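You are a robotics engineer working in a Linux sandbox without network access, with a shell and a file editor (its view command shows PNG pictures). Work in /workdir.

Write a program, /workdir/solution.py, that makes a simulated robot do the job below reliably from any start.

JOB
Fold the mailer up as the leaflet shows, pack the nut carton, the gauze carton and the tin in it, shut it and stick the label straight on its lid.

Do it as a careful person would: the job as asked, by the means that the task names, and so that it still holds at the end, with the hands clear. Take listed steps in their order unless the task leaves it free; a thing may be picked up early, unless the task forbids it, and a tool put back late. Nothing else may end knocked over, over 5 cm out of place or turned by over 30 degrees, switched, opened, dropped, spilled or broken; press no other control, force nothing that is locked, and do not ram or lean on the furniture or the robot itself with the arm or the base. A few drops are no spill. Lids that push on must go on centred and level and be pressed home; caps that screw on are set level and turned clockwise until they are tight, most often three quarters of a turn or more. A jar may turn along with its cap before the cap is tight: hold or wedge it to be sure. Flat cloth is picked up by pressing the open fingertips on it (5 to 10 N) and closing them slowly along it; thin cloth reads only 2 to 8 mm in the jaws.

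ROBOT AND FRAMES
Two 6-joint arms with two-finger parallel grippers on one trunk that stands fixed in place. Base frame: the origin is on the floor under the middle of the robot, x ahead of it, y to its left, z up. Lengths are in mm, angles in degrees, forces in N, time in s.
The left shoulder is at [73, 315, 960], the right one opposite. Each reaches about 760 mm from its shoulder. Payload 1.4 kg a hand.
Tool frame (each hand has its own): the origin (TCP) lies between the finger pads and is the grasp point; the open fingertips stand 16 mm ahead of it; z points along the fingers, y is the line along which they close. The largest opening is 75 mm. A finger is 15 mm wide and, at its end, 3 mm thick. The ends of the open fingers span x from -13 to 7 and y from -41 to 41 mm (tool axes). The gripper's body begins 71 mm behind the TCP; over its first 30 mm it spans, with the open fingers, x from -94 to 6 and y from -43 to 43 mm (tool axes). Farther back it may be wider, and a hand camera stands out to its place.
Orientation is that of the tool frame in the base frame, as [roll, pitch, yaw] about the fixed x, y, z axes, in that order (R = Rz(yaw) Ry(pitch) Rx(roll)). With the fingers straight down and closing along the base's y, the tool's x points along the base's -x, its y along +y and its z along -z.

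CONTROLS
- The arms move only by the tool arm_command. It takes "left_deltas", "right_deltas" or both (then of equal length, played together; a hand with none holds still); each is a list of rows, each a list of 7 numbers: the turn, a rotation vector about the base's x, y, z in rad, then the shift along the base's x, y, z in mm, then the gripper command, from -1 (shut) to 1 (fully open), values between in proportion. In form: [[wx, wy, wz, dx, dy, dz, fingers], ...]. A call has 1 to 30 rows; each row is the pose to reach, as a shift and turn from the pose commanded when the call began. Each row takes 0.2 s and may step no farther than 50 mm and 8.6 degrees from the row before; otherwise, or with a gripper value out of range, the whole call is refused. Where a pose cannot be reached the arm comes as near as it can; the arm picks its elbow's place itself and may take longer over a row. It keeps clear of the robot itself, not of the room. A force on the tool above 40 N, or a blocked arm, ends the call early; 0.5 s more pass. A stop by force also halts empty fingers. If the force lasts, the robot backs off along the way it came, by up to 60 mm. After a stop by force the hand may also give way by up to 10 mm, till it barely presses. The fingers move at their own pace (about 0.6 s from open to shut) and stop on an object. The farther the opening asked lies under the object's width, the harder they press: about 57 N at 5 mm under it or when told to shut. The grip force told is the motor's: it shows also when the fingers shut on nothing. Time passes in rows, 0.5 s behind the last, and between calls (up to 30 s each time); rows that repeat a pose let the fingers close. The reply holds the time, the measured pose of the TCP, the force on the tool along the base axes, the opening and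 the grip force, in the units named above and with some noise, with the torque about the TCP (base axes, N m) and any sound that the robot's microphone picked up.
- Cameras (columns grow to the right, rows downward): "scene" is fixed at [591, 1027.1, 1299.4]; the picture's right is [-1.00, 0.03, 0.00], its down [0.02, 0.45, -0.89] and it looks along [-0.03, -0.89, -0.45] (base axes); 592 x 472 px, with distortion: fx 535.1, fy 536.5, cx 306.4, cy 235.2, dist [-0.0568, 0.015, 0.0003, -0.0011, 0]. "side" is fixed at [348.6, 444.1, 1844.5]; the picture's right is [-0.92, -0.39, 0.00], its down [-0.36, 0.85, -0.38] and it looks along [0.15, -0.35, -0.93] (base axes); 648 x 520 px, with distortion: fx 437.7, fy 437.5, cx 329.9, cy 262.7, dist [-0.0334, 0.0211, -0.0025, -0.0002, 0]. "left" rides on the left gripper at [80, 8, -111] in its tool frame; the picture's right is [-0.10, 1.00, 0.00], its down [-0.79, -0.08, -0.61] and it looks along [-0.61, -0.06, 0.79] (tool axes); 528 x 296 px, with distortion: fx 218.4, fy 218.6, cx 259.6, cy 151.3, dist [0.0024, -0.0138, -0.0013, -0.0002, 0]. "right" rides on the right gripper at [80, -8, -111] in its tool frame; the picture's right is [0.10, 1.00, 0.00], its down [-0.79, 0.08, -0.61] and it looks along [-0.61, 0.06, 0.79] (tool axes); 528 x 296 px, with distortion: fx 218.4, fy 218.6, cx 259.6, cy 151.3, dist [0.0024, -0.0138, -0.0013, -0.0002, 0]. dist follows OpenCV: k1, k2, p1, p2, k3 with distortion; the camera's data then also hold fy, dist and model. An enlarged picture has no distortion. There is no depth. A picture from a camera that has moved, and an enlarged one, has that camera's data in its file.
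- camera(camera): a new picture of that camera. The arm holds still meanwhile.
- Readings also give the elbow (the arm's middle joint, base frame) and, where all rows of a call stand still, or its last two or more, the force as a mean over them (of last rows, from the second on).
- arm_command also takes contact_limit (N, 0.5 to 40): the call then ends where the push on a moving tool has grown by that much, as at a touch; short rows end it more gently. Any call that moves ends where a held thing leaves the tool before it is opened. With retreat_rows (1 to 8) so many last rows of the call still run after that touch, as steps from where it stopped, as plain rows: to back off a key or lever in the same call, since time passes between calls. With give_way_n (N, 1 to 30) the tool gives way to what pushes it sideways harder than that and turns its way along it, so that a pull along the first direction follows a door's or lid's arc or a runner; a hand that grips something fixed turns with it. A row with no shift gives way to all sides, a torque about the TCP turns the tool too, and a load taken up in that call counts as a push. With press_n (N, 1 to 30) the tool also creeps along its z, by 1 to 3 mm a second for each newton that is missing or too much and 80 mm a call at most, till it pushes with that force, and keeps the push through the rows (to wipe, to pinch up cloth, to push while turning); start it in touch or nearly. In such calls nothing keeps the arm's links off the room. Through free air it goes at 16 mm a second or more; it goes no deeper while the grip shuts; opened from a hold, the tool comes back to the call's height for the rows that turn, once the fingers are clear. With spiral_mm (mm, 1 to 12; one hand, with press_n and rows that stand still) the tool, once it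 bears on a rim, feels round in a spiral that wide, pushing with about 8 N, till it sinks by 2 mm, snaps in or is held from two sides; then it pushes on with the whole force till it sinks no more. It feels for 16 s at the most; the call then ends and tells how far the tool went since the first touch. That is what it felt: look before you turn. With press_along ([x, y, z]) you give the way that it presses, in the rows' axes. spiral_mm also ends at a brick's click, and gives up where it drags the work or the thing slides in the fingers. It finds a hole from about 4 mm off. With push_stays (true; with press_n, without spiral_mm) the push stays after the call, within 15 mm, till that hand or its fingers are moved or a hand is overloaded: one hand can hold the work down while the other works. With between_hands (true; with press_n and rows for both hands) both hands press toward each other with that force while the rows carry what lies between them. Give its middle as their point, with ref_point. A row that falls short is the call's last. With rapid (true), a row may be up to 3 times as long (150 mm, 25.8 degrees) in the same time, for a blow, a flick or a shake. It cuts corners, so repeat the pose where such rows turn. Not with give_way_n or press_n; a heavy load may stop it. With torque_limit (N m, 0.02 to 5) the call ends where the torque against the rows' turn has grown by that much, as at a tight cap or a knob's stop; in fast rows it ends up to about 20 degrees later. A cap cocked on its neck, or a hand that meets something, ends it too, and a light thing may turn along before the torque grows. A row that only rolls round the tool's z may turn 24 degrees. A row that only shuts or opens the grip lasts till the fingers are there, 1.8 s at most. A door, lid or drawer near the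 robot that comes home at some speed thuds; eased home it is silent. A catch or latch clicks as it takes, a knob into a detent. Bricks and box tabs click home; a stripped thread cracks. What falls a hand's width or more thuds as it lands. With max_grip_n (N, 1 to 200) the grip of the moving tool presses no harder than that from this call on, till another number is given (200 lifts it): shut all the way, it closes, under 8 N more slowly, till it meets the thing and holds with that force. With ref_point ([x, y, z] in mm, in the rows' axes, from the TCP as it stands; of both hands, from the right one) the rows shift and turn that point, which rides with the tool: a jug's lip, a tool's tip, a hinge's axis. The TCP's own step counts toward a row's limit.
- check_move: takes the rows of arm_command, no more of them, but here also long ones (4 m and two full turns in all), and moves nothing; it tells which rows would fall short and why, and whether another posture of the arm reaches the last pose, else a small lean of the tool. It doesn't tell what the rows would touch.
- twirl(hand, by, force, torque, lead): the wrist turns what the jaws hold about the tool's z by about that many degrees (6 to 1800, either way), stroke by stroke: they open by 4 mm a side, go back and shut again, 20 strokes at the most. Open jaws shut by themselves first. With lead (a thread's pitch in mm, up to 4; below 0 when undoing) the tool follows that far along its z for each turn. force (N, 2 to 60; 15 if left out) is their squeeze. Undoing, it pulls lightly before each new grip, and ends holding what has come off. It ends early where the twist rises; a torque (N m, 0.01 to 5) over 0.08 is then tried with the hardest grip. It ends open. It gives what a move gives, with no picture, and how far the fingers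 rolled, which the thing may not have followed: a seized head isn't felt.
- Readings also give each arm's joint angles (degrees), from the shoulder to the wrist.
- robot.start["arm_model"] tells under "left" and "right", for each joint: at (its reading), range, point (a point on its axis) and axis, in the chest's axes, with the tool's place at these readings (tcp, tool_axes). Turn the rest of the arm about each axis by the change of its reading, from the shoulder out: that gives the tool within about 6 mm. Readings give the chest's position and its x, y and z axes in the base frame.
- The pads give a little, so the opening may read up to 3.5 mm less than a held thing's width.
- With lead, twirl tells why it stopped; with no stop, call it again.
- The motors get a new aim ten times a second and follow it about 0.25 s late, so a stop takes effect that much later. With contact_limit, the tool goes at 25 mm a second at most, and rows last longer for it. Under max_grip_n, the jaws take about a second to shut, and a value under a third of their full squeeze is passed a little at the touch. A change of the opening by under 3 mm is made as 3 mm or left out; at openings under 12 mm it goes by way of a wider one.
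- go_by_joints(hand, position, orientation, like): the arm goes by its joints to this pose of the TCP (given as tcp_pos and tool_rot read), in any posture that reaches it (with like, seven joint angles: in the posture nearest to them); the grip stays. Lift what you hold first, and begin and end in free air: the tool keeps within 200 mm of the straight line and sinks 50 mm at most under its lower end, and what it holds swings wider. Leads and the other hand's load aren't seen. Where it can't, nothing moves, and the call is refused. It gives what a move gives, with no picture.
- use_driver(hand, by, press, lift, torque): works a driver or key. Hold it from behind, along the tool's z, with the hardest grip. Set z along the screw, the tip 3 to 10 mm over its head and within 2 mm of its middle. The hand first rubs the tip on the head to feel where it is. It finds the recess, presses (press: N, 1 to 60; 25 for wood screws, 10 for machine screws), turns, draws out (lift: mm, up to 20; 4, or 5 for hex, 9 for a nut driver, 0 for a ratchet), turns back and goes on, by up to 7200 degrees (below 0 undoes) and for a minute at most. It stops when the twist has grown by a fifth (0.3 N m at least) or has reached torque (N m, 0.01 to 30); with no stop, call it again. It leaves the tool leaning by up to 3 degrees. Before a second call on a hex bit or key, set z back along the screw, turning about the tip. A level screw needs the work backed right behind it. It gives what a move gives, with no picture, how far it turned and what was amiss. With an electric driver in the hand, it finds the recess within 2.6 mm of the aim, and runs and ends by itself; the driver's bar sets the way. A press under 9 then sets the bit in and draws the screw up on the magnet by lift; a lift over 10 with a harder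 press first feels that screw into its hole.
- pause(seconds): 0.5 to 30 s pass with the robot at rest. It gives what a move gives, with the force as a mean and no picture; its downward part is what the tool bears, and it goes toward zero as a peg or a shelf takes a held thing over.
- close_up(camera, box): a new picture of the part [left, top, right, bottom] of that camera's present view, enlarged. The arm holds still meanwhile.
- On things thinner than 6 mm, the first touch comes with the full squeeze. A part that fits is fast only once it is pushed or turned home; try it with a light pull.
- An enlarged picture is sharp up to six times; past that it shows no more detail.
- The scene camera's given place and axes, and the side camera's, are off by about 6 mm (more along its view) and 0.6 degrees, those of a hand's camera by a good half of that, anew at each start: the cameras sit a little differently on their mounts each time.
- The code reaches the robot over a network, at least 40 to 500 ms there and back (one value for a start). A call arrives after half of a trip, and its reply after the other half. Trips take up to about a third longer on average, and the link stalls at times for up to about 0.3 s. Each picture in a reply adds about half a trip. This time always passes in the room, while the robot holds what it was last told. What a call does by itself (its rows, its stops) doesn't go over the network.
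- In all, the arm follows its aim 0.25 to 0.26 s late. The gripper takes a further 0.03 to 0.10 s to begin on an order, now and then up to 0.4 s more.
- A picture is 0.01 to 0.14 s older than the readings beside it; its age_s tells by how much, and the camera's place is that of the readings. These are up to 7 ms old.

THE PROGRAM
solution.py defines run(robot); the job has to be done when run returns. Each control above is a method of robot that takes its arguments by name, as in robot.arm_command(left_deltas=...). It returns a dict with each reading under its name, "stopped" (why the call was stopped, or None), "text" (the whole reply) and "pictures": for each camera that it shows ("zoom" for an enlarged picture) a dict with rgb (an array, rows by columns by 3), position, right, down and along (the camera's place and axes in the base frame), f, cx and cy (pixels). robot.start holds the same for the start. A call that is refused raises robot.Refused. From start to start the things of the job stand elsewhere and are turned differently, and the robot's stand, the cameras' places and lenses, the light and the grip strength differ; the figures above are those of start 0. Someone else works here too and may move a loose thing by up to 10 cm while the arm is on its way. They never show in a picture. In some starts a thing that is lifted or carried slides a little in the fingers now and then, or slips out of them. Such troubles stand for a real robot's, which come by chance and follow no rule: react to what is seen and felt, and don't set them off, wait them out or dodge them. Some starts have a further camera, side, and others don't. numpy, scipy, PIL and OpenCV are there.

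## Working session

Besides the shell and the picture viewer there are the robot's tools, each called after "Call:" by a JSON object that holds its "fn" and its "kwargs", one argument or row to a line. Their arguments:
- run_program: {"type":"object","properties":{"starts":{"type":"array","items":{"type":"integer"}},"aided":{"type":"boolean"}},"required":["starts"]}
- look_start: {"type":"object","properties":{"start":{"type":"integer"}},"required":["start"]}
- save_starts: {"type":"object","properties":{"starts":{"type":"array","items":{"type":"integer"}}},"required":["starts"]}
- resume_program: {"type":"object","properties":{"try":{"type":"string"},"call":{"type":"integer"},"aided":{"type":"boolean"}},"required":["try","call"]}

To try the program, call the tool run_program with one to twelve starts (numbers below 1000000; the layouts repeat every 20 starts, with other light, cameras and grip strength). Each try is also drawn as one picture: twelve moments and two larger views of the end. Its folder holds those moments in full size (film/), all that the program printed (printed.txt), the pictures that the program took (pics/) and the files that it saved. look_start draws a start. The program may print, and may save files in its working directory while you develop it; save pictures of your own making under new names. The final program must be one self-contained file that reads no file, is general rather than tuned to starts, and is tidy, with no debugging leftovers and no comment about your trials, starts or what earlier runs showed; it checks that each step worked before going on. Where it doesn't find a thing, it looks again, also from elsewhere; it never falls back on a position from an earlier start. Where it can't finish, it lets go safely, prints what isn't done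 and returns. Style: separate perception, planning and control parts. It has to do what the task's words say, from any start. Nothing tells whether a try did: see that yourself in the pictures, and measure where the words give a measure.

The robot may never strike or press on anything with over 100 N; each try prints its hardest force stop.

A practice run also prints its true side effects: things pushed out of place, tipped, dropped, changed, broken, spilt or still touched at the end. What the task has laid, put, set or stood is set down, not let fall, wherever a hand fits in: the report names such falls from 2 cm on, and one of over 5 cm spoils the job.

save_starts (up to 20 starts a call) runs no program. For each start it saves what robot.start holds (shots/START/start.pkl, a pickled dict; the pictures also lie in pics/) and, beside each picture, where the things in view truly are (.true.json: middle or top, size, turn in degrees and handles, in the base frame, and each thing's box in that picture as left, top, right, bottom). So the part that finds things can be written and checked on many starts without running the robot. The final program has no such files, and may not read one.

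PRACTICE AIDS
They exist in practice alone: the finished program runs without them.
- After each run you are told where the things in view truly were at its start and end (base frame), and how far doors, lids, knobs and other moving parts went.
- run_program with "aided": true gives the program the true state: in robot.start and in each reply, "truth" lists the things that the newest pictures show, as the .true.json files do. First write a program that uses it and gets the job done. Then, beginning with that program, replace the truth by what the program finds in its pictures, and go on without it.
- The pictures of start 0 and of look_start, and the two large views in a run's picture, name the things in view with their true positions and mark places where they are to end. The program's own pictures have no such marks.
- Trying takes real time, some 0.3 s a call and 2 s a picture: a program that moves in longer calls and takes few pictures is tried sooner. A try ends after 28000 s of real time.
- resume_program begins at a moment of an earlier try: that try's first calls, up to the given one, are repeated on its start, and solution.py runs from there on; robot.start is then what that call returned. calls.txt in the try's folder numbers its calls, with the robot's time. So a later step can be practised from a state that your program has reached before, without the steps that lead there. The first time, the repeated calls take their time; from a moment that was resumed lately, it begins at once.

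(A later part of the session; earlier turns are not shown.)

```bash
cd /workdir && cmp solution.py tools/final_099.py && wc -l solution.py && python3 -c "import ast;ast.parse(open('solution.py').read());print('ok')"
```

```text
2749 solution.py
ok
```

Call:
{"fn": "run_program", "kwargs": {
  "starts": [143,144,145,146,147,148,149,150,151,152,153,154]
}}

```text
start 143: the program ran to its end; ended at 1797 s after 790 calls; force stops 0; side effects: none; picture: runs/099_start143/film.png
truly, at the start (base frame, mm): mailer middle [461.0, -60.0, 741.0], turned 45.0 degrees; nut carton middle [427.0, 252.0, 758.0], turned -97.0 degrees; mailer inside top [458.0, -57.0, 743.0], turned 45.0 degrees; gauze carton middle [501.0, 243.0, 758.0], turned -97.0 degrees; tin middle [578.0, 233.0, 758.0], turned -97.0 degrees; label middle [356.0, -349.0, 815.0], turned -82.0 degrees; mailer left wall top middle [345.0, -175.0, 741.0], turned to 0.0 degrees (shut 90.0, open 0.0); mailer left back ear middle [321.0, -74.0, 741.0], turned to 0.0 degrees (shut 90.0, open 0.0); mailer left outer wall middle [373.0, -147.0, 741.0], turned to -0.0 degrees (shut 90.0, open 0.0); mailer left inner wall middle [318.0, -201.0, 741.0], turned to 0.0 degrees (shut 90.0, open 0.0); mailer left lid wing middle [263.0, -7.0, 741.0], turned to 0.0 degrees (shut 90.0, open 0.0); mailer left front ear middle [446.0, -199.0, 741.0], turned to -0.0 degrees (shut 90.0, open 0.0); mailer back wall middle [398.0, 4.0, 741.0], turned to -0.0 degrees (shut 90.0, open 0.0); label feeder middle [396.0, -344.0, 777.0], turned -82.0 degrees; mailer lid middle [336.0, 66.0, 741.0], turned to -0.0 degrees (shut 90.0, open 0.0); mailer front wall middle [524.0, -123.0, 741.0], turned to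 0.0 degrees (shut 90.0, open 0.0)
truly, at the end (base frame, mm): mailer middle [389.0, 6.0, 741.0], turned -82.0 degrees; nut carton middle [385.0, 39.0, 751.0], turned 9.0 degrees; mailer inside top [393.0, 6.0, 743.0], turned -82.0 degrees; gauze carton middle [422.0, -15.0, 751.0], turned -82.0 degrees; tin middle [373.0, -23.0, 751.0], turned -88.0 degrees; label middle [394.0, -13.0, 812.0], turned -83.0 degrees; mailer left wall top middle [376.0, 90.0, 813.0], turned to 82.8 degrees (shut 90.0, open 0.0); mailer lid middle [389.0, 6.0, 810.0], turned to 91.5 degrees (shut 90.0, open 0.0); mailer left lid wing middle [379.0, 83.0, 784.0], turned to 89.2 degrees (shut 90.0, open 0.0); mailer left inner wall middle [377.0, 86.0, 778.0], turned to 96.6 degrees (shut 90.0, open 0.0); mailer left outer wall middle [376.0, 93.0, 777.0], turned to 89.7 degrees (shut 90.0, open 0.0); mailer left front ear middle [346.0, 86.0, 776.0], turned to 89.5 degrees (shut 90.0, open 0.0); mailer left back ear middle [405.0, 94.0, 775.0], turned to 89.5 degrees (shut 90.0, open 0.0); mailer back wall middle [442.0, 14.0, 777.0], turned to 91.0 degrees (shut 90.0, open 0.0); mailer right wall top middle [401.0, -78.0, 813.0], turned to 80.4 degrees (shut 90.0, open 0.0); mailer tuck flap middle [338.0, -2.0, 776.0], turned to 88.1 degrees (shut 90.0, open 0.0)
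truly, parts that move: mailer left wall top turns from 90 (shut) to 0 (open) degrees: 0 at the start, -3.6 to 98.9 on the way, 82.8 at the end; mailer left back ear turns from 90 (shut) to 0 (open) degrees: 0 at the start, -1.3 to 163.8 on the way, 89.5 at the end; mailer left outer wall turns from 90 (shut) to 0 (open) degrees: -0 at the start, -0 to 90.3 on the way, 89.7 at the end; mailer left inner wall turns from 90 (shut) to 0 (open) degrees: 0 at the start, -5 to 108.4 on the way, 96.6 at the end; mailer left lid wing turns from 90 (shut) to 0 (open) degrees: 0 at the start, 0 to 146.3 on the way, 89.2 at the end; mailer left front ear turns from 90 (shut) to 0 (open) degrees: -0 at the start, -23.3 to 149.7 on the way, 89.5 at the end; mailer back wall turns from 90 (shut) to 0 (open) degrees: -0 at the start, -0 to 91.1 on the way, 91 at the end; mailer lid turns from 90 (shut) to 0 (open) degrees: -0 at the start, -6 to 91.5 on the way, 91.5 at the end

start 144: the program ran to its end; ended at 1716 s after 737 calls; force stops 0; side effects: none; picture: runs/099_start144/film.png
truly, at the start (base frame, mm): mailer middle [437.0, 9.0, 741.0], turned -127.0 degrees; nut carton middle [513.0, 344.0, 758.0], turned -118.0 degrees; mailer inside top [440.0, 6.0, 743.0], turned -127.0 degrees; gauze carton middle [579.0, 309.0, 758.0], turned -118.0 degrees; tin middle [648.0, 272.0, 758.0], turned -118.0 degrees; label middle [474.0, -348.0, 815.0], turned -73.0 degrees; mailer right front ear middle [301.0, -26.0, 741.0], turned to -0.0 degrees (shut 90.0, open 0.0); mailer right wall top middle [340.0, -122.0, 741.0], turned to 0.0 degrees (shut 90.0, open 0.0); mailer right inner wall middle [317.0, -153.0, 741.0], turned to 0.0 degrees (shut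 90.0, open 0.0); mailer right outer wall middle [363.0, -91.0, 741.0], turned to -0.0 degrees (shut 90.0, open 0.0); mailer front wall middle [366.0, 62.0, 741.0], turned to 0.0 degrees (shut 90.0, open 0.0); mailer right back ear middle [443.0, -131.0, 741.0], turned to 0.0 degrees (shut 90.0, open 0.0); mailer back wall middle [509.0, -45.0, 741.0], turned to -0.0 degrees (shut 90.0, open 0.0); mailer left front ear middle [432.0, 148.0, 741.0], turned to -0.0 degrees (shut 90.0, open 0.0); mailer right lid wing middle [517.0, -180.0, 741.0], turned to 0.0 degrees (shut 90.0, open 0.0); mailer left outer wall middle [511.0, 108.0, 741.0], turned to -0.0 degrees (shut 90.0, open 0.0)
truly, at the end (base frame, mm): mailer middle [393.0, 11.0, 741.0], turned -79.0 degrees; nut carton middle [387.0, 42.0, 751.0], turned -168.0 degrees; mailer inside top [397.0, 11.0, 743.0], turned -79.0 degrees; gauze carton middle [427.0, -10.0, 751.0], turned -78.0 degrees; tin middle [381.0, -19.0, 751.0], turned -107.0 degrees; label middle [391.0, -8.0, 812.0], turned -78.0 degrees; mailer lid middle [393.0, 11.0, 810.0], turned to 91.4 degrees (shut 90.0, open 0.0); mailer left wall top middle [376.0, 94.0, 813.0], turned to 81.3 degrees (shut 90.0, open 0.0); mailer left lid wing middle [379.0, 87.0, 784.0], turned to 89.2 degrees (shut 90.0, open 0.0); mailer left inner wall middle [377.0, 90.0, 779.0], turned to 98.1 degrees (shut 90.0, open 0.0); mailer left outer wall middle [375.0, 97.0, 777.0], turned to 89.7 degrees (shut 90.0, open 0.0); mailer right wall top middle [410.0, -73.0, 813.0], turned to 84.1 degrees (shut 90.0, open 0.0); mailer left back ear middle [405.0, 100.0, 775.0], turned to 89.5 degrees (shut 90.0, open 0.0); mailer back wall middle [445.0, 21.0, 777.0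], turned to 91.1 degrees (shut 90.0, open 0.0); mailer left front ear middle [346.0, 88.0, 776.0], turned to 89.5 degrees (shut 90.0, open 0.0); mailer tuck flap middle [343.0, 0.0, 776.0], turned to 88.2 degrees (shut 90.0, open 0.0)
truly, parts that move: mailer right front ear turns from 90 (shut) to 0 (open) degrees: -0 at the start, -25.7 to 154.5 on the way, 89.5 at the end; mailer right wall top turns from 90 (shut) to 0 (open) degrees: 0 at the start, -2.9 to 99.4 on the way, 84.1 at the end; mailer right inner wall turns from 90 (shut) to 0 (open) degrees: 0 at the start, -4.3 to 108.2 on the way, 95.3 at the end; mailer right outer wall turns from 90 (shut) to 0 (open) degrees: -0 at the start, -0 to 90.4 on the way, 89.6 at the end; mailer front wall turns from 90 (shut) to 0 (open) degrees: 0 at the start, -0.3 to 145.9 on the way, 89.3 at the end; mailer right back ear turns from 90 (shut) to 0 (open) degrees: 0 at the start, -4.9 to 152.8 on the way, 89.5 at the end; mailer back wall turns from 90 (shut) to 0 (open) degrees: -0 at the start, -0 to 91.1 on the way, 91.1 at the end; mailer left front ear turns from 90 (shut) to 0 (open) degrees: -0 at the start, -25.7 to 148.8 on the way, 89.5 at the end

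start 145: the program ran to its end; ended at 1802 s after 738 calls; force stops 0; side effects: none; picture: runs/099_start145/film.png
truly, at the start (base frame, mm): mailer middle [475.0, 38.0, 741.0], turned -50.0 degrees; nut carton middle [509.0, 353.0, 758.0], turned 71.0 degrees; mailer inside top [478.0, 41.0, 743.0], turned -50.0 degrees; gauze carton middle [438.0, 377.0, 758.0], turned 71.0 degrees; tin middle [364.0, 402.0, 758.0], turned 71.0 degrees; label middle [441.0, -374.0, 815.0], turned -102.0 degrees; mailer left inner wall middle [347.0, 193.0, 741.0], turned to 0.0 degrees (shut 90.0, open 0.0); mailer left wall top middle [371.0, 164.0, 741.0], turned to 0.0 degrees (shut 90.0, open 0.0); order parts board middle [438.0, 377.0, 745.0], turned 71.0 degrees; mailer left front ear middle [338.0, 66.0, 741.0], turned to -0.0 degrees (shut 90.0, open 0.0); mailer front wall middle [406.0, -18.0, 741.0], turned to 0.0 degrees (shut 90.0, open 0.0); mailer left outer wall middle [396.0, 134.0, 741.0], turned to -0.0 degrees (shut 90.0, open 0.0); mailer left back ear middle [473.0, 178.0, 741.0], turned to 0.0 degrees (shut 90.0, open 0.0); mailer left lid wing middle [546.0, 231.0, 741.0], turned to 0.0 degrees (shut 90.0, open 0.0); mailer right front ear middle [476.0, -102.0, 741.0], turned to -0.0 degrees (shut 90.0, open 0.0); mailer back wall middle [544.0, 95.0, 741.0], turned to -0.0 degrees (shut 90.0, open 0.0)
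truly, at the end (base frame, mm): mailer middle [392.0, 9.0, 741.0], turned -79.0 degrees; nut carton middle [385.0, 42.0, 751.0], turned 11.0 degrees; mailer inside top [396.0, 10.0, 743.0], turned -79.0 degrees; gauze carton middle [424.0, -11.0, 751.0], turned 102.0 degrees; tin middle [379.0, -20.0, 751.0], turned 84.0 degrees; label middle [389.0, -8.0, 812.0], turned -79.0 degrees; mailer lid middle [392.0, 9.0, 810.0], turned to 91.4 degrees (shut 90.0, open 0.0); mailer left wall top middle [375.0, 93.0, 813.0], turned to 83.3 degrees (shut 90.0, open 0.0); mailer left lid wing middle [379.0, 85.0, 784.0], turned to 89.2 degrees (shut 90.0, open 0.0); mailer left inner wall middle [376.0, 89.0, 778.0], turned to 96.1 degrees (shut 90.0, open 0.0); mailer left outer wall middle [375.0, 96.0, 777.0], turned to 89.6 degrees (shut 90.0, open 0.0); mailer left front ear middle [345.0, 87.0, 776.0], turned to 89.5 degrees (shut 90.0, open 0.0); mailer left back ear middle [404.0, 98.0, 775.0], turned to 89.5 degrees (shut 90.0, open 0.0); mailer right wall top middle [408.0, -74.0, 813.0], turned to 80.9 degrees (shut 90.0, open 0.0); mailer back wall middle [444.0, 20.0, 777.0], turned to 91.1 degrees (shut 90.0, open 0.0); mailer tuck flap middle [341.0, -1.0, 776.0], turned to 88.2 degrees (shut 90.0, open 0.0)
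truly, parts that move: mailer left inner wall turns from 90 (shut) to 0 (open) degrees: 0 at the start, -1.6 to 112.1 on the way, 96.1 at the end; mailer left wall top turns from 90 (shut) to 0 (open) degrees: 0 at the start, -0.4 to 97.8 on the way, 83.3 at the end; mailer left front ear turns from 90 (shut) to 0 (open) degrees: -0 at the start, -23.2 to 153.1 on the way, 89.5 at the end; mailer front wall turns from 90 (shut) to 0 (open) degrees: 0 at the start, 0 to 145 on the way, 89.3 at the end; mailer left outer wall turns from 90 (shut) to 0 (open) degrees: -0 at the start, -0 to 90.4 on the way, 89.6 at the end; mailer left back ear turns from 90 (shut) to 0 (open) degrees: 0 at the start, -1.3 to 157.2 on the way, 89.5 at the end; mailer left lid wing turns from 90 (shut) to 0 (open) degrees: 0 at the start, 0 to 147.1 on the way, 89.2 at the end; mailer right front ear turns from 90 (shut) to 0 (open) degrees: -0 at the start, -23.2 to 146.2 on the way, 89.5 at the end

start 146: the program ran to its end; ended at 1796 s after 687 calls; force stops 0; side effects: none; picture: runs/099_start146/film.png
truly, at the start (base frame, mm): mailer middle [453.0, -60.0, 741.0], turned -71.0 degrees; nut carton middle [453.0, 258.0, 758.0], turned 80.0 degrees; mailer inside top [456.0, -59.0, 743.0], turned -71.0 degrees; gauze carton middle [379.0, 271.0, 758.0], turned 80.0 degrees; tin middle [302.0, 285.0, 758.0], turned 80.0 degrees; label middle [483.0, -370.0, 815.0], turned -104.0 degrees; order parts board middle [379.0, 271.0, 745.0], turned 80.0 degrees; mailer left inner wall middle [388.0, 130.0, 741.0], turned to 0.0 degrees (shut 90.0, open 0.0); mailer left wall top middle [400.0, 94.0, 741.0], turned to 0.0 degrees (shut 90.0, open 0.0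); mailer left outer wall middle [413.0, 57.0, 741.0], turned to -0.0 degrees (shut 90.0, open 0.0); mailer left front ear middle [334.0, 15.0, 741.0], turned to -0.0 degrees (shut 90.0, open 0.0); label feeder middle [523.0, -380.0, 777.0], turned -104.0 degrees; mailer left back ear middle [501.0, 71.0, 741.0], turned to 0.0 degrees (shut 90.0, open 0.0); mailer right front ear middle [404.0, -192.0, 741.0], turned to -0.0 degrees (shut 90.0, open 0.0); mailer left lid wing middle [587.0, 94.0, 741.0], turned to 0.0 degrees (shut 90.0, open 0.0); mailer right inner wall middle [517.0, -251.0, 741.0], turned to 0.0 degrees (shut 90.0, open 0.0)
truly, at the end (base frame, mm): mailer middle [409.0, -1.0, 741.0], turned -79.0 degrees; nut carton middle [403.0, 32.0, 751.0], turned -169.0 degrees; mailer inside top [413.0, 0.0, 743.0], turned -79.0 degrees; gauze carton middle [444.0, -20.0, 751.0], turned 101.0 degrees; tin middle [397.0, -33.0, 751.0], turned 32.0 degrees; label middle [414.0, -17.0, 812.0], turned -78.0 degrees; mailer left wall top middle [393.0, 83.0, 813.0], turned to 82.1 degrees (shut 90.0, open 0.0); mailer lid middle [410.0, -1.0, 810.0], turned to 91.4 degrees (shut 90.0, open 0.0); mailer left lid wing middle [396.0, 76.0, 784.0], turned to 89.2 degrees (shut 90.0, open 0.0); mailer left inner wall middle [394.0, 79.0, 779.0], turned to 97.2 degrees (shut 90.0, open 0.0); mailer left outer wall middle [392.0, 86.0, 777.0], turned to 89.7 degrees (shut 90.0, open 0.0); mailer left front ear middle [363.0, 77.0, 776.0], turned to 89.5 degrees (shut 90.0, open 0.0); mailer left back ear middle [422.0, 89.0, 775.0], turned to 89.5 degrees (shut 90.0, open 0.0); mailer back wall middle [462.0, 10.0, 777.0], turned to 91.1 degrees (shut 90.0, open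 0.0); mailer tuck flap middle [359.0, -11.0, 776.0], turned to 88.2 degrees (shut 90.0, open 0.0); mailer front wall middle [356.0, -11.0, 777.0], turned to 89.3 degrees (shut 90.0, open 0.0)
truly, parts that move: mailer left inner wall turns from 90 (shut) to 0 (open) degrees: 0 at the start, -1.7 to 99.1 on the way, 97.2 at the end; mailer left wall top turns from 90 (shut) to 0 (open) degrees: 0 at the start, -0.5 to 98.6 on the way, 82.1 at the end; mailer left outer wall turns from 90 (shut) to 0 (open) degrees: -0 at the start, -0 to 90.2 on the way, 89.7 at the end; mailer left front ear turns from 90 (shut) to 0 (open) degrees: -0 at the start, -18.5 to 149.9 on the way, 89.5 at the end; mailer left back ear turns from 90 (shut) to 0 (open) degrees: 0 at the start, -1.4 to 150.5 on the way, 89.5 at the end; mailer right front ear turns from 90 (shut) to 0 (open) degrees: -0 at the start, -18.5 to 145.1 on the way, 89.5 at the end; mailer left lid wing turns from 90 (shut) to 0 (open) degrees: 0 at the start, 0 to 146.4 on the way, 89.2 at the end; mailer right inner wall turns from 90 (shut) to 0 (open) degrees: 0 at the start, -2.7 to 111.2 on the way, 93.1 at the end

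start 147: the program ran to its end; ended at 1917 s after 768 calls; force stops 0; side effects: none; picture: runs/099_start147/film.png
truly, at the start (base frame, mm): mailer middle [482.0, 84.0, 741.0], turned -152.0 degrees; nut carton middle [422.0, 364.0, 758.0], turned -89.0 degrees; mailer inside top [484.0, 80.0, 743.0], turned -152.0 degrees; gauze carton middle [497.0, 365.0, 758.0], turned -89.0 degrees; tin middle [575.0, 366.0, 758.0], turned -89.0 degrees; label middle [471.0, -344.0, 815.0], turned -87.0 degrees; mailer right inner wall middle [305.0, -11.0, 741.0], turned to -0.0 degrees (shut 90.0, open 0.0); mailer right wall top middle [339.0, 7.0, 741.0], turned to -0.0 degrees (shut 90.0, open 0.0); mailer right outer wall middle [373.0, 26.0, 741.0], turned to -0.0 degrees (shut 90.0, open 0.0); mailer right back ear middle [428.0, -45.0, 741.0], turned to 0.0 degrees (shut 90.0, open 0.0); mailer right front ear middle [345.0, 110.0, 741.0], turned to -0.0 degrees (shut 90.0, open 0.0); mailer right lid wing middle [474.0, -121.0, 741.0], turned to 0.0 degrees (shut 90.0, open 0.0); mailer back wall middle [525.0, 5.0, 741.0], turned to -0.0 degrees (shut 90.0, open 0.0); mailer front wall middle [440.0, 163.0, 741.0], turned to 0.0 degrees (shut 90.0, open 0.0); mailer lid middle [566.0, -73.0, 741.0], turned to -0.0 degrees (shut 90.0, open 0.0); order parts board middle [497.0, 365.0, 745.0], turned -89.0 degrees
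truly, at the end (base frame, mm): mailer middle [408.0, 3.0, 741.0], turned -78.0 degrees; nut carton middle [403.0, 34.0, 751.0], turned -169.0 degrees; mailer inside top [412.0, 4.0, 743.0], turned -78.0 degrees; gauze carton middle [441.0, -17.0, 751.0], turned -78.0 degrees; tin middle [395.0, -27.0, 751.0], turned -77.0 degrees; label middle [414.0, -17.0, 812.0], turned -78.0 degrees; mailer lid middle [408.0, 3.0, 810.0], turned to 91.4 degrees (shut 90.0, open 0.0); mailer left wall top middle [390.0, 86.0, 813.0], turned to 83.7 degrees (shut 90.0, open 0.0); mailer left lid wing middle [394.0, 79.0, 784.0], turned to 89.2 degrees (shut 90.0, open 0.0); mailer left inner wall middle [391.0, 83.0, 778.0], turned to 95.7 degrees (shut 90.0, open 0.0); mailer left outer wall middle [389.0, 90.0, 777.0], turned to 89.6 degrees (shut 90.0, open 0.0); mailer left back ear middle [419.0, 92.0, 775.0], turned to 89.5 degrees (shut 90.0, open 0.0); mailer left front ear middle [360.0, 80.0, 776.0], turned to 89.5 degrees (shut 90.0, open 0.0); mailer back wall middle [460.0, 14.0, 777.0], turned to 91.1 degrees (shut 90.0, open 0.0); mailer right wall top middle [425.0, -80.0, 813.0], turned to 81.5 degrees (shut 90.0, open 0.0); mailer tuck flap middle [357.0, -8.0, 776.0], turned to 88.2 degrees (shut 90.0, open 0.0)
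truly, parts that move: mailer right inner wall turns from 90 (shut) to 0 (open) degrees: -0 at the start, -3.7 to 110.4 on the way, 97.8 at the end; mailer right wall top turns from 90 (shut) to 0 (open) degrees: -0 at the start, -2.4 to 99.2 on the way, 81.5 at the end; mailer right outer wall turns from 90 (shut) to 0 (open) degrees: -0 at the start, -0 to 90.3 on the way, 89.7 at the end; mailer right back ear turns from 90 (shut) to 0 (open) degrees: 0 at the start, -5.3 to 161.3 on the way, 89.5 at the end; mailer right front ear turns from 90 (shut) to 0 (open) degrees: -0 at the start, -18.3 to 149.1 on the way, 89.5 at the end; mailer right lid wing turns from 90 (shut) to 0 (open) degrees: 0 at the start, -0.6 to 146.7 on the way, 89.2 at the end; mailer back wall turns from 90 (shut) to 0 (open) degrees: -0 at the start, -0 to 91.1 on the way, 91.1 at the end; mailer front wall turns from 90 (shut) to 0 (open) degrees: 0 at the start, -1.3 to 143.2 on the way, 89.3 at the end

start 148: the program ran to its end; ended at 1643 s after 703 calls; force stops 0; side effects: none; picture: runs/099_start148/film.png
truly, at the start (base frame, mm): mailer middle [471.0, 37.0, 741.0], turned -31.0 degrees; nut carton middle [529.0, 402.0, 758.0], turned 39.0 degrees; mailer inside top [473.0, 40.0, 743.0], turned -31.0 degrees; gauze carton middle [482.0, 460.0, 758.0], turned 39.0 degrees; tin middle [432.0, 520.0, 758.0], turned 39.0 degrees; label middle [523.0, -257.0, 815.0], turned -121.0 degrees; label feeder middle [557.0, -278.0, 777.0], turned -121.0 degrees; order parts board middle [482.0, 460.0, 745.0], turned 39.0 degrees; mailer right front ear middle [520.0, -94.0, 741.0], turned to -0.0 degrees (shut 90.0, open 0.0); mailer front wall middle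 [426.0, -40.0, 741.0], turned to 0.0 degrees (shut 90.0, open 0.0)
truly, at the end (base frame, mm): mailer middle [403.0, 17.0, 741.0], turned -78.0 degrees; nut carton middle [397.0, 47.0, 751.0], turned 12.0 degrees; mailer inside top [407.0, 17.0, 743.0], turned -78.0 degrees; gauze carton middle [437.0, -3.0, 751.0], turned 102.0 degrees; tin middle [392.0, -13.0, 751.0], turned 52.0 degrees; label middle [411.0, -2.0, 813.0], turned -79.0 degrees; mailer lid middle [403.0, 17.0, 810.0], turned to 91.4 degrees (shut 90.0, open 0.0); mailer left wall top middle [385.0, 100.0, 813.0], turned to 80.9 degrees (shut 90.0, open 0.0); mailer left lid wing middle [389.0, 93.0, 784.0], turned to 89.2 degrees (shut 90.0, open 0.0); mailer left inner wall middle [386.0, 96.0, 779.0], turned to 98.5 degrees (shut 90.0, open 0.0); mailer left outer wall middle [384.0, 103.0, 777.0], turned to 89.7 degrees (shut 90.0, open 0.0); mailer right wall top middle [420.0, -67.0, 813.0], turned to 80.2 degrees (shut 90.0, open 0.0); mailer back wall middle [455.0, 28.0, 777.0], turned to 91.1 degrees (shut 90.0, open 0.0); mailer left front ear middle [355.0, 94.0, 776.0], turned to 89.5 degrees (shut 90.0, open 0.0); mailer left back ear middle [414.0, 106.0, 775.0], turned to 89.5 degrees (shut 90.0, open 0.0); mailer tuck flap middle [352.0, 6.0, 776.0], turned to 88.2 degrees (shut 90.0, open 0.0)
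truly, parts that move: mailer right front ear turns from 90 (shut) to 0 (open) degrees: -0 at the start, -19.1 to 149.3 on the way, 89.5 at the end; mailer front wall turns from 90 (shut) to 0 (open) degrees: 0 at the start, 0 to 143.5 on the way, 89.3 at the end; mailer left front ear turns from 90 (shut) to 0 (open) degrees: -0 at the start, -19.1 to 159.2 on the way, 89.5 at the end; mailer left wall top turns from 90 (shut) to 0 (open) degrees: -0 at the start, -0 to 97.8 on the way, 80.9 at the end; mailer left outer wall turns from 90 (shut) to 0 (open) degrees: -0 at the start, -0 to 90 on the way, 89.7 at the end; mailer left inner wall turns from 90 (shut) to 0 (open) degrees: -0 at the start, -0.1 to 110.6 on the way, 98.5 at the end; mailer left lid wing turns from 90 (shut) to 0 (open) degrees: 0 at the start, 0 to 147.2 on the way, 89.2 at the end; mailer left back ear turns from 90 (shut) to 0 (open) degrees: 0 at the start, -1.4 to 161 on the way, 89.5 at the end

start 149: the program ran to its end; ended at 1642 s after 712 calls; force stops 0; side effects: none; picture: runs/099_start149/film.png
truly, at the start (base frame, mm): mailer middle [467.0, -21.0, 741.0], turned -86.0 degrees; nut carton middle [589.0, 273.0, 758.0], turned 78.0 degrees; mailer inside top [471.0, -20.0, 743.0], turned -86.0 degrees; gauze carton middle [516.0, 288.0, 758.0], turned 78.0 degrees; tin middle [440.0, 304.0, 758.0], turned 78.0 degrees; label middle [480.0, -454.0, 815.0], turned -62.0 degrees; mailer right front ear middle [388.0, -136.0, 741.0], turned to -0.0 degrees (shut 90.0, open 0.0); mailer front wall middle [379.0, -27.0, 741.0], turned to 0.0 degrees (shut 90.0, open 0.0); mailer right outer wall middle [477.0, -144.0, 741.0], turned to -0.0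 degrees (shut 90.0, open 0.0); mailer right wall top middle [480.0, -183.0, 741.0], turned to 0.0 degrees (shut 90.0, open 0.0); mailer right inner wall middle [483.0, -221.0, 741.0], turned to 0.0 degrees (shut 90.0, open 0.0); mailer left front ear middle [371.0, 81.0, 741.0], turned to -0.0 degrees (shut 90.0, open 0.0); mailer right back ear middle [564.0, -122.0, 741.0], turned to 0.0 degrees (shut 90.0, open 0.0); mailer left outer wall middle [458.0, 103.0, 741.0], turned to -0.0 degrees (shut 90.0, open 0.0); mailer back wall middle [557.0, -14.0, 741.0], turned to -0.0 degrees (shut 90.0, open 0.0); mailer left wall top middle [455.0, 142.0, 741.0], turned to 0.0 degrees (shut 90.0, open 0.0)
truly, at the end (base frame, mm): mailer middle [394.0, 6.0, 741.0], turned -79.0 degrees; nut carton middle [387.0, 37.0, 751.0], turned 14.0 degrees; mailer inside top [398.0, 7.0, 743.0], turned -79.0 degrees; gauze carton middle [428.0, -13.0, 751.0], turned 101.0 degrees; tin middle [380.0, -26.0, 751.0], turned 91.0 degrees; label middle [398.0, -11.0, 812.0], turned -78.0 degrees; mailer lid middle [394.0, 6.0, 810.0], turned to 91.5 degrees (shut 90.0, open 0.0); mailer left wall top middle [377.0, 90.0, 813.0], turned to 88.7 degrees (shut 90.0, open 0.0); mailer left lid wing middle [381.0, 83.0, 784.0], turned to 89.2 degrees (shut 90.0, open 0.0); mailer front wall middle [340.0, -4.0, 777.0], turned to 89.3 degrees (shut 90.0, open 0.0); mailer tuck flap middle [343.0, -3.0, 776.0], turned to 88.2 degrees (shut 90.0, open 0.0); mailer left inner wall middle [378.0, 86.0, 778.0], turned to 90.8 degrees (shut 90.0, open 0.0); mailer right wall top middle [410.0, -77.0, 813.0], turned to 87.2 degrees (shut 90.0, open 0.0); mailer left front ear middle [347.0, 84.0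, 776.0], turned to 89.5 degrees (shut 90.0, open 0.0); mailer left outer wall middle [377.0, 93.0, 777.0], turned to 89.6 degrees (shut 90.0, open 0.0); mailer left back ear middle [406.0, 96.0, 775.0], turned to 89.5 degrees (shut 90.0, open 0.0)
truly, parts that move: mailer right front ear turns from 90 (shut) to 0 (open) degrees: -0 at the start, -26.1 to 146.9 on the way, 89.5 at the end; mailer front wall turns from 90 (shut) to 0 (open) degrees: 0 at the start, 0 to 146 on the way, 89.3 at the end; mailer right outer wall turns from 90 (shut) to 0 (open) degrees: -0 at the start, -0 to 90.4 on the way, 89.6 at the end; mailer right wall top turns from 90 (shut) to 0 (open) degrees: 0 at the start, -1.4 to 99.3 on the way, 87.2 at the end; mailer right inner wall turns from 90 (shut) to 0 (open) degrees: 0 at the start, -2.8 to 109.5 on the way, 92.2 at the end; mailer left front ear turns from 90 (shut) to 0 (open) degrees: -0 at the start, -26.1 to 148.8 on the way, 89.5 at the end; mailer right back ear turns from 90 (shut) to 0 (open) degrees: 0 at the start, -4.9 to 148.3 on the way, 89.5 at the end; mailer left outer wall turns from 90 (shut) to 0 (open) degrees: -0 at the start, -0 to 90.3 on the way, 89.6 at the end

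start 150: the program ran to its end; ended at 1722 s after 709 calls; force stops 0; side effects: none; picture: runs/099_start150/film.png
truly, at the start (base frame, mm): mailer middle [449.0, 13.0, 741.0], turned -106.0 degrees; nut carton middle [471.0, 382.0, 758.0], turned 101.0 degrees; mailer inside top [453.0, 12.0, 743.0], turned -106.0 degrees; gauze carton middle [398.0, 367.0, 758.0], turned 101.0 degrees; tin middle [321.0, 352.0, 758.0], turned 101.0 degrees; label middle [483.0, -355.0, 815.0], turned -129.0 degrees; label feeder middle [514.0, -380.0, 777.0], turned -129.0 degrees; mailer left front ear middle [395.0, 143.0, 741.0], turned to -0.0 degrees (shut 90.0, open 0.0); order parts board middle [398.0, 367.0, 745.0], turned 101.0 degrees; mailer right inner wall middle [392.0, -180.0, 741.0], turned to 0.0 degrees (shut 90.0, open 0.0); mailer left wall top middle [495.0, 170.0, 741.0], turned to 0.0 degrees (shut 90.0, open 0.0); mailer left inner wall middle [506.0, 206.0, 741.0], turned to 0.0 degrees (shut 90.0, open 0.0); mailer left outer wall middle [484.0, 132.0, 741.0], turned to -0.0 degrees (shut 90.0, open 0.0); mailer front wall middle [363.0, 39.0, 741.0], turned to 0.0 degrees (shut 90.0, open 0.0); mailer right wall top middle [403.0, -143.0, 741.0], turned to 0.0 degrees (shut 90.0, open 0.0); mailer right outer wall middle [414.0, -106.0, 741.0], turned to -0.0 degrees (shut 90.0, open 0.0)
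truly, at the end (base frame, mm): mailer middle [398.0, 5.0, 741.0], turned -79.0 degrees; nut carton middle [390.0, 36.0, 751.0], turned 11.0 degrees; mailer inside top [402.0, 5.0, 743.0], turned -79.0 degrees; gauze carton middle [432.0, -16.0, 751.0], turned 101.0 degrees; tin middle [387.0, -25.0, 751.0], turned 84.0 degrees; label middle [403.0, -15.0, 812.0], turned -79.0 degrees; mailer lid middle [399.0, 5.0, 810.0], turned to 91.4 degrees (shut 90.0, open 0.0); mailer left wall top middle [382.0, 88.0, 813.0], turned to 80.4 degrees (shut 90.0, open 0.0); mailer left lid wing middle [386.0, 81.0, 784.0], turned to 89.2 degrees (shut 90.0, open 0.0); mailer left inner wall middle [383.0, 84.0, 779.0], turned to 98.9 degrees (shut 90.0, open 0.0); mailer left outer wall middle [382.0, 91.0, 777.0], turned to 89.7 degrees (shut 90.0, open 0.0); mailer left front ear middle [352.0, 82.0, 776.0], turned to 89.5 degrees (shut 90.0, open 0.0); mailer left back ear middle [411.0, 94.0, 775.0], turned to 89.5 degrees (shut 90.0, open 0.0); mailer right wall top middle [415.0, -79.0, 813.0], turned to 89.5 degrees (shut 90.0, open 0.0); mailer back wall middle [451.0, 15.0, 777.0], turned to 91.1 degrees (shut 90.0, open 0.0); mailer tuck flap middle [348.0, -5.0, 776.0], turned to 88.2 degrees (shut 90.0, open 0.0)
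truly, parts that move: mailer left front ear turns from 90 (shut) to 0 (open) degrees: -0 at the start, -24.5 to 155.3 on the way, 89.5 at the end; mailer right inner wall turns from 90 (shut) to 0 (open) degrees: 0 at the start, -3.6 to 110.8 on the way, 89.9 at the end; mailer left wall top turns from 90 (shut) to 0 (open) degrees: 0 at the start, -1.6 to 97.8 on the way, 80.4 at the end; mailer left inner wall turns from 90 (shut) to 0 (open) degrees: 0 at the start, -2.9 to 110.1 on the way, 98.9 at the end; mailer left outer wall turns from 90 (shut) to 0 (open) degrees: -0 at the start, -0 to 90.3 on the way, 89.7 at the end; mailer front wall turns from 90 (shut) to 0 (open) degrees: 0 at the start, 0 to 145.4 on the way, 89.3 at the end; mailer right wall top turns from 90 (shut) to 0 (open) degrees: 0 at the start, -2.2 to 99.3 on the way, 89.5 at the end; mailer right outer wall turns from 90 (shut) to 0 (open) degrees: -0 at the start, -0 to 90.3 on the way, 89.6 at the end

start 151: the program ran to its end; ended at 2084 s after 801 calls; force stops 0; side effects: none; picture: runs/099_start151/film.png
truly, at the start (base frame, mm): mailer middle [411.0, -93.0, 741.0], turned -149.0 degrees; nut carton middle [540.0, 218.0, 758.0], turned 43.0 degrees; mailer inside top [413.0, -96.0, 743.0], turned -149.0 degrees; gauze carton middle [489.0, 272.0, 758.0], turned 43.0 degrees; tin middle [436.0, 330.0, 758.0], turned 43.0 degrees; label middle [358.0, -480.0, 815.0], turned -117.0 degrees; label feeder middle [394.0, -499.0, 777.0], turned -117.0 degrees; mailer right lid wing middle [414.0, -298.0, 741.0], turned to 0.0 degrees (shut 90.0, open 0.0); mailer right back ear middle [363.0, -224.0, 741.0], turned to 0.0 degrees (shut 90.0, open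 0.0); mailer right inner wall middle [239.0, -196.0, 741.0], turned to 0.0 degrees (shut 90.0, open 0.0); mailer right wall top middle [272.0, -177.0, 741.0], turned to 0.0 degrees (shut 90.0, open 0.0); mailer right outer wall middle [305.0, -157.0, 741.0], turned to -0.0 degrees (shut 90.0, open 0.0); mailer tuck flap middle [546.0, -317.0, 741.0], turned to -0.0 degrees (shut 90.0, open 0.0); order parts board middle [489.0, 272.0, 745.0], turned 43.0 degrees; mailer lid middle [503.0, -245.0, 741.0], turned to -0.0 degrees (shut 90.0, open 0.0); mailer back wall middle [457.0, -169.0, 741.0], turned to -0.0 degrees (shut 90.0, open 0.0)
truly, at the end (base frame, mm): mailer middle [408.0, 10.0, 741.0], turned -76.0 degrees; nut carton middle [404.0, 41.0, 751.0], turned 14.0 degrees; mailer inside top [412.0, 11.0, 743.0], turned -76.0 degrees; gauze carton middle [442.0, -11.0, 751.0], turned 103.0 degrees; tin middle [397.0, -22.0, 751.0], turned 59.0 degrees; label middle [413.0, -7.0, 812.0], turned -76.0 degrees; mailer lid middle [408.0, 10.0, 810.0], turned to 91.5 degrees (shut 90.0, open 0.0); mailer left wall top middle [387.0, 93.0, 813.0], turned to 80.3 degrees (shut 90.0, open 0.0); mailer left lid wing middle [391.0, 85.0, 784.0], turned to 89.2 degrees (shut 90.0, open 0.0); mailer left inner wall middle [388.0, 89.0, 779.0], turned to 99.1 degrees (shut 90.0, open 0.0); mailer left outer wall middle [387.0, 96.0, 777.0], turned to 89.7 degrees (shut 90.0, open 0.0); mailer left front ear middle [358.0, 85.0, 776.0], turned to 89.5 degrees (shut 90.0, open 0.0); mailer right wall top middle [429.0, -73.0, 813.0], turned to 83.4 degrees (shut 90.0, open 0.0); mailer left back ear middle [416.0, 100.0, 775.0], turned to 89.5 degrees (shut 90.0, open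 0.0); mailer back wall middle [460.0, 23.0, 777.0], turned to 91.1 degrees (shut 90.0, open 0.0); mailer tuck flap middle [358.0, -3.0, 776.0], turned to 88.2 degrees (shut 90.0, open 0.0)
truly, parts that move: mailer right lid wing turns from 90 (shut) to 0 (open) degrees: 0 at the start, 0 to 146.5 on the way, 89.2 at the end; mailer right back ear turns from 90 (shut) to 0 (open) degrees: 0 at the start, -4.2 to 154.5 on the way, 89.5 at the end; mailer right inner wall turns from 90 (shut) to 0 (open) degrees: 0 at the start, -2.6 to 108.7 on the way, 96 at the end; mailer right wall top turns from 90 (shut) to 0 (open) degrees: 0 at the start, -1.3 to 99.5 on the way, 83.4 at the end; mailer right outer wall turns from 90 (shut) to 0 (open) degrees: -0 at the start, -0 to 90.3 on the way, 89.6 at the end; mailer tuck flap turns from 90 (shut) to 0 (open) degrees: -0 at the start, -1.8 to 124.6 on the way, 88.2 at the end; mailer lid turns from 90 (shut) to 0 (open) degrees: -0 at the start, -5.6 to 91.5 on the way, 91.5 at the end; mailer back wall turns from 90 (shut) to 0 (open) degrees: -0 at the start, -0 to 91.1 on the way, 91.1 at the end

start 152: the program ran to its end; ended at 1704 s after 737 calls; force stops 0; side effects: none; picture: runs/099_start152/film.png
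truly, at the start (base frame, mm): mailer middle [471.0, -101.0, 741.0], turned -122.0 degrees; nut carton middle [611.0, 220.0, 758.0], turned 42.0 degrees; mailer inside top [474.0, -103.0, 743.0], turned -122.0 degrees; gauze carton middle [561.0, 276.0, 758.0], turned 42.0 degrees; tin middle [509.0, 334.0, 758.0], turned 42.0 degrees; label middle [538.0, -447.0, 815.0], turned -94.0 degrees; mailer right inner wall middle [364.0, -271.0, 741.0], turned to 0.0 degrees (shut 90.0, open 0.0); mailer right wall top middle [384.0, -239.0, 741.0], turned to 0.0 degrees (shut 90.0, open 0.0); mailer right outer wall middle [405.0, -206.0, 741.0], turned to -0.0 degrees (shut 90.0, open 0.0); label feeder middle [578.0, -449.0, 777.0], turned -94.0 degrees; mailer right back ear middle [487.0, -240.0, 741.0], turned to 0.0 degrees (shut 90.0, open 0.0); mailer right front ear middle [338.0, -146.0, 741.0], turned to -0.0 degrees (shut 90.0, open 0.0); mailer right lid wing middle [566.0, -282.0, 741.0], turned to 0.0 degrees (shut 90.0, open 0.0); order parts board middle [561.0, 276.0, 745.0], turned 42.0 degrees
truly, at the end (base frame, mm): mailer middle [398.0, 15.0, 741.0], turned -78.0 degrees; nut carton middle [389.0, 46.0, 751.0], turned 12.0 degrees; mailer inside top [402.0, 16.0, 743.0], turned -78.0 degrees; gauze carton middle [430.0, -6.0, 751.0], turned 104.0 degrees; tin middle [383.0, -16.0, 751.0], turned 53.0 degrees; label middle [400.0, 0.0, 812.0], turned -78.0 degrees; mailer left wall top middle [380.0, 98.0, 812.0], turned to 93.6 degrees (shut 90.0, open 0.0); mailer lid middle [399.0, 15.0, 810.0], turned to 91.5 degrees (shut 90.0, open 0.0); mailer left lid wing middle [384.0, 91.0, 784.0], turned to 89.3 degrees (shut 90.0, open 0.0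); mailer left inner wall middle [381.0, 95.0, 777.0], turned to 85.8 degrees (shut 90.0, open 0.0); mailer left outer wall middle [379.0, 102.0, 777.0], turned to 89.6 degrees (shut 90.0, open 0.0); mailer left front ear middle [351.0, 92.0, 776.0], turned to 89.5 degrees (shut 90.0, open 0.0); mailer left back ear middle [409.0, 105.0, 775.0], turned to 89.5 degrees (shut 90.0, open 0.0); mailer back wall middle [450.0, 27.0, 777.0], turned to 91.0 degrees (shut 90.0, open 0.0); mailer tuck flap middle [348.0, 4.0, 776.0], turned to 88.2 degrees (shut 90.0, open 0.0); mailer front wall middle [345.0, 4.0, 777.0], turned to 89.3 degrees (shut 90.0, open 0.0)
truly, parts that move: mailer right inner wall turns from 90 (shut) to 0 (open) degrees: 0 at the start, -2.4 to 110.7 on the way, 96.3 at the end; mailer right wall top turns from 90 (shut) to 0 (open) degrees: 0 at the start, -0.9 to 99.1 on the way, 83.1 at the end; mailer right outer wall turns from 90 (shut) to 0 (open) degrees: -0 at the start, -0 to 90.3 on the way, 89.7 at the end; mailer right back ear turns from 90 (shut) to 0 (open) degrees: 0 at the start, -4.9 to 155.2 on the way, 89.5 at the end; mailer right front ear turns from 90 (shut) to 0 (open) degrees: -0 at the start, -27.9 to 146.4 on the way, 89.5 at the end; mailer right lid wing turns from 90 (shut) to 0 (open) degrees: 0 at the start, 0 to 145.3 on the way, 89.2 at the end; mailer front wall turns from 90 (shut) to 0 (open) degrees: 0 at the start, -2.5 to 146.8 on the way, 89.3 at the end; mailer left front ear turns from 90 (shut) to 0 (open) degrees: -0 at the start, -27.9 to 159.2 on the way, 89.5 at the end

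start 153: the program ran to its end; ended at 1835 s after 707 calls; force stops 0; side effects: none; picture: runs/099_start153/film.png
truly, at the start (base frame, mm): mailer middle [458.0, 24.0, 741.0], turned -61.0 degrees; nut carton middle [506.0, 436.0, 758.0], turned 112.0 degrees; mailer inside top [462.0, 26.0, 743.0], turned -61.0 degrees; gauze carton middle [436.0, 408.0, 758.0], turned 112.0 degrees; tin middle [364.0, 379.0, 758.0], turned 112.0 degrees; label middle [426.0, -348.0, 815.0], turned -91.0 degrees; mailer left inner wall middle [361.0, 200.0, 741.0], turned to 0.0 degrees (shut 90.0, open 0.0); mailer left wall top middle [380.0, 167.0, 741.0], turned to 0.0 degrees (shut 90.0, open 0.0); order parts board middle [436.0, 408.0, 745.0], turned 112.0 degrees; label feeder middle [466.0, -349.0, 777.0], turned -91.0 degrees; mailer left outer wall middle [399.0, 133.0, 741.0], turned to -0.0 degrees (shut 90.0, open 0.0); mailer left back ear middle [483.0, 162.0, 741.0], turned to 0.0 degrees (shut 90.0, open 0.0); mailer left front ear middle [329.0, 77.0, 741.0], turned to -0.0 degrees (shut 90.0, open 0.0); mailer left lid wing middle [564.0, 200.0, 741.0], turned to 0.0 degrees (shut 90.0, open 0.0); mailer back wall middle [537.0, 67.0, 741.0], turned to -0.0 degrees (shut 90.0, open 0.0); mailer front wall middle [380.0, -19.0, 741.0], turned to 0.0 degrees (shut 90.0, open 0.0)
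truly, at the end (base frame, mm): mailer middle [397.0, 1.0, 741.0], turned -80.0 degrees; nut carton middle [393.0, 32.0, 751.0], turned 10.0 degrees; mailer inside top [401.0, 2.0, 743.0], turned -80.0 degrees; gauze carton middle [428.0, -22.0, 751.0], turned 100.0 degrees; tin middle [382.0, -30.0, 751.0], turned 124.0 degrees; label middle [395.0, -12.0, 812.0], turned -80.0 degrees; mailer left wall top middle [382.0, 85.0, 813.0], turned to 80.4 degrees (shut 90.0, open 0.0); mailer lid middle [397.0, 1.0, 810.0], turned to 91.4 degrees (shut 90.0, open 0.0); mailer left lid wing middle [386.0, 78.0, 784.0], turned to 89.2 degrees (shut 90.0, open 0.0); mailer left inner wall middle [383.0, 81.0, 779.0], turned to 98.9 degrees (shut 90.0, open 0.0); mailer left outer wall middle [382.0, 88.0, 777.0], turned to 89.7 degrees (shut 90.0, open 0.0); mailer left front ear middle [352.0, 80.0, 776.0], turned to 89.5 degrees (shut 90.0, open 0.0); mailer left back ear middle [411.0, 90.0, 775.0], turned to 89.5 degrees (shut 90.0, open 0.0); mailer back wall middle [449.0, 10.0, 777.0], turned to 91.1 degrees (shut 90.0, open 0.0); mailer tuck flap middle [346.0, -8.0, 776.0], turned to 88.2 degrees (shut 90.0, open 0.0); mailer right wall top middle [411.0, -83.0, 813.0], turned to 80.7 degrees (shut 90.0, open 0.0)
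truly, parts that move: mailer left inner wall turns from 90 (shut) to 0 (open) degrees: 0 at the start, -0.8 to 109.4 on the way, 98.9 at the end; mailer left wall top turns from 90 (shut) to 0 (open) degrees: 0 at the start, -0.1 to 98.9 on the way, 80.4 at the end; mailer left outer wall turns from 90 (shut) to 0 (open) degrees: -0 at the start, -0 to 90.1 on the way, 89.7 at the end; mailer left back ear turns from 90 (shut) to 0 (open) degrees: 0 at the start, -1.3 to 162.3 on the way, 89.5 at the end; mailer left front ear turns from 90 (shut) to 0 (open) degrees: -0 at the start, -24.4 to 153.8 on the way, 89.5 at the end; mailer left lid wing turns from 90 (shut) to 0 (open) degrees: 0 at the start, 0 to 149.1 on the way, 89.2 at the end; mailer back wall turns from 90 (shut) to 0 (open) degrees: -0 at the start, -0 to 91.1 on the way, 91.1 at the end; mailer front wall turns from 90 (shut) to 0 (open) degrees: 0 at the start, 0 to 145.4 on the way, 89.3 at the end

start 154: the program ran to its end; ended at 1800 s after 790 calls; force stops 0; side effects: none; picture: runs/099_start154/film.png
truly, at the start (base frame, mm): mailer middle [462.0, -72.0, 741.0], turned -140.0 degrees; nut carton middle [370.0, 340.0, 758.0], turned -70.0 degrees; mailer inside top [465.0, -75.0, 743.0], turned -140.0 degrees; gauze carton middle [441.0, 366.0, 758.0], turned -70.0 degrees; tin middle [514.0, 394.0, 758.0], turned -70.0 degrees; label middle [443.0, -372.0, 815.0], turned -105.0 degrees; label feeder middle [482.0, -383.0, 777.0], turned -105.0 degrees; order parts board middle [441.0, 366.0, 745.0], turned -70.0 degrees; mailer right inner wall middle [308.0, -201.0, 741.0], turned to 0.0 degrees (shut 90.0, open 0.0); mailer right wall top middle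 [338.0, -177.0, 741.0], turned to 0.0 degrees (shut 90.0, open 0.0); mailer left front ear middle [489.0, 66.0, 741.0], turned to -0.0 degrees (shut 90.0, open 0.0); mailer right lid wing middle [497.0, -274.0, 741.0], turned to 0.0 degrees (shut 90.0, open 0.0); mailer right back ear middle [436.0, -209.0, 741.0], turned to 0.0 degrees (shut 90.0, open 0.0); mailer front wall middle [405.0, -3.0, 741.0], turned to 0.0 degrees (shut 90.0, open 0.0); mailer right outer wall middle [367.0, -152.0, 741.0], turned to -0.0 degrees (shut 90.0, open 0.0); mailer right front ear middle [322.0, -74.0, 741.0], turned to -0.0 degrees (shut 90.0, open 0.0)
truly, at the end (base frame, mm): mailer middle [398.0, 11.0, 741.0], turned -79.0 degrees; nut carton middle [392.0, 43.0, 751.0], turned 11.0 degrees; mailer inside top [402.0, 12.0, 743.0], turned -79.0 degrees; gauze carton middle [432.0, -10.0, 751.0], turned -79.0 degrees; tin middle [387.0, -20.0, 751.0], turned -57.0 degrees; label middle [399.0, -4.0, 812.0], turned -79.0 degrees; mailer lid middle [399.0, 11.0, 810.0], turned to 91.5 degrees (shut 90.0, open 0.0); mailer left wall top middle [382.0, 95.0, 813.0], turned to 80.4 degrees (shut 90.0, open 0.0); mailer left lid wing middle [385.0, 88.0, 784.0], turned to 89.2 degrees (shut 90.0, open 0.0); mailer left inner wall middle [382.0, 91.0, 779.0], turned to 99.0 degrees (shut 90.0, open 0.0); mailer left outer wall middle [381.0, 98.0, 777.0], turned to 89.7 degrees (shut 90.0, open 0.0); mailer left front ear middle [352.0, 89.0, 776.0], turned to 89.5 degrees (shut 90.0, open 0.0); mailer left back ear middle [411.0, 101.0, 775.0], turned to 89.5 degrees (shut 90.0, open 0.0); mailer back wall middle [451.0, 22.0, 777.0], turned to 91.0 degrees (shut 90.0, open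 0.0); mailer right wall top middle [415.0, -72.0, 813.0], turned to 85.6 degrees (shut 90.0, open 0.0); mailer tuck flap middle [348.0, 1.0, 776.0], turned to 88.2 degrees (shut 90.0, open 0.0)
truly, parts that move: mailer right inner wall turns from 90 (shut) to 0 (open) degrees: 0 at the start, -3 to 106.6 on the way, 94 at the end; mailer right wall top turns from 90 (shut) to 0 (open) degrees: 0 at the start, -1.8 to 99.5 on the way, 85.6 at the end; mailer left front ear turns from 90 (shut) to 0 (open) degrees: -0 at the start, -22.3 to 152 on the way, 89.5 at the end; mailer right lid wing turns from 90 (shut) to 0 (open) degrees: 0 at the start, 0 to 146.4 on the way, 89 at the end; mailer right back ear turns from 90 (shut) to 0 (open) degrees: 0 at the start, -5.5 to 155.3 on the way, 89.5 at the end; mailer front wall turns from 90 (shut) to 0 (open) degrees: 0 at the start, 0 to 144.7 on the way, 89.3 at the end; mailer right outer wall turns from 90 (shut) to 0 (open) degrees: -0 at the start, -0 to 90.4 on the way, 89.6 at the end; mailer right front ear turns from 90 (shut) to 0 (open) degrees: -0 at the start, -22.3 to 141.9 on the way, 89.5 at the end
```

```bash
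cd /workdir && for s in $(seq 143 154); do echo "== $s: $(wc -l < runs/099_start$s/printed.txt) lines"; cut -c1-200 runs/099_start$s/printed.txt | tail -8; done; ls runs/099_start151 runs/099_start151/film | head -40
```

```text
== 143: 0 lines
== 144: 0 lines
== 145: 0 lines
== 146: 0 lines
== 147: 0 lines
== 148: 0 lines
== 149: 0 lines
== 150: 0 lines
== 151: 0 lines
== 152: 0 lines
== 153: 0 lines
== 154: 0 lines
runs/099_start151:
calls.txt
film
film.png
pics
printed.txt
solution.py

runs/099_start151/film:
00_0s.png
01_63s.png
02_107s.png
03_189s.png
04_311s.png
05_501s.png
06_704s.png
07_976s.png
08_1203s.png
09_1488s.png
10_1741s.png
11_2084s.png
```

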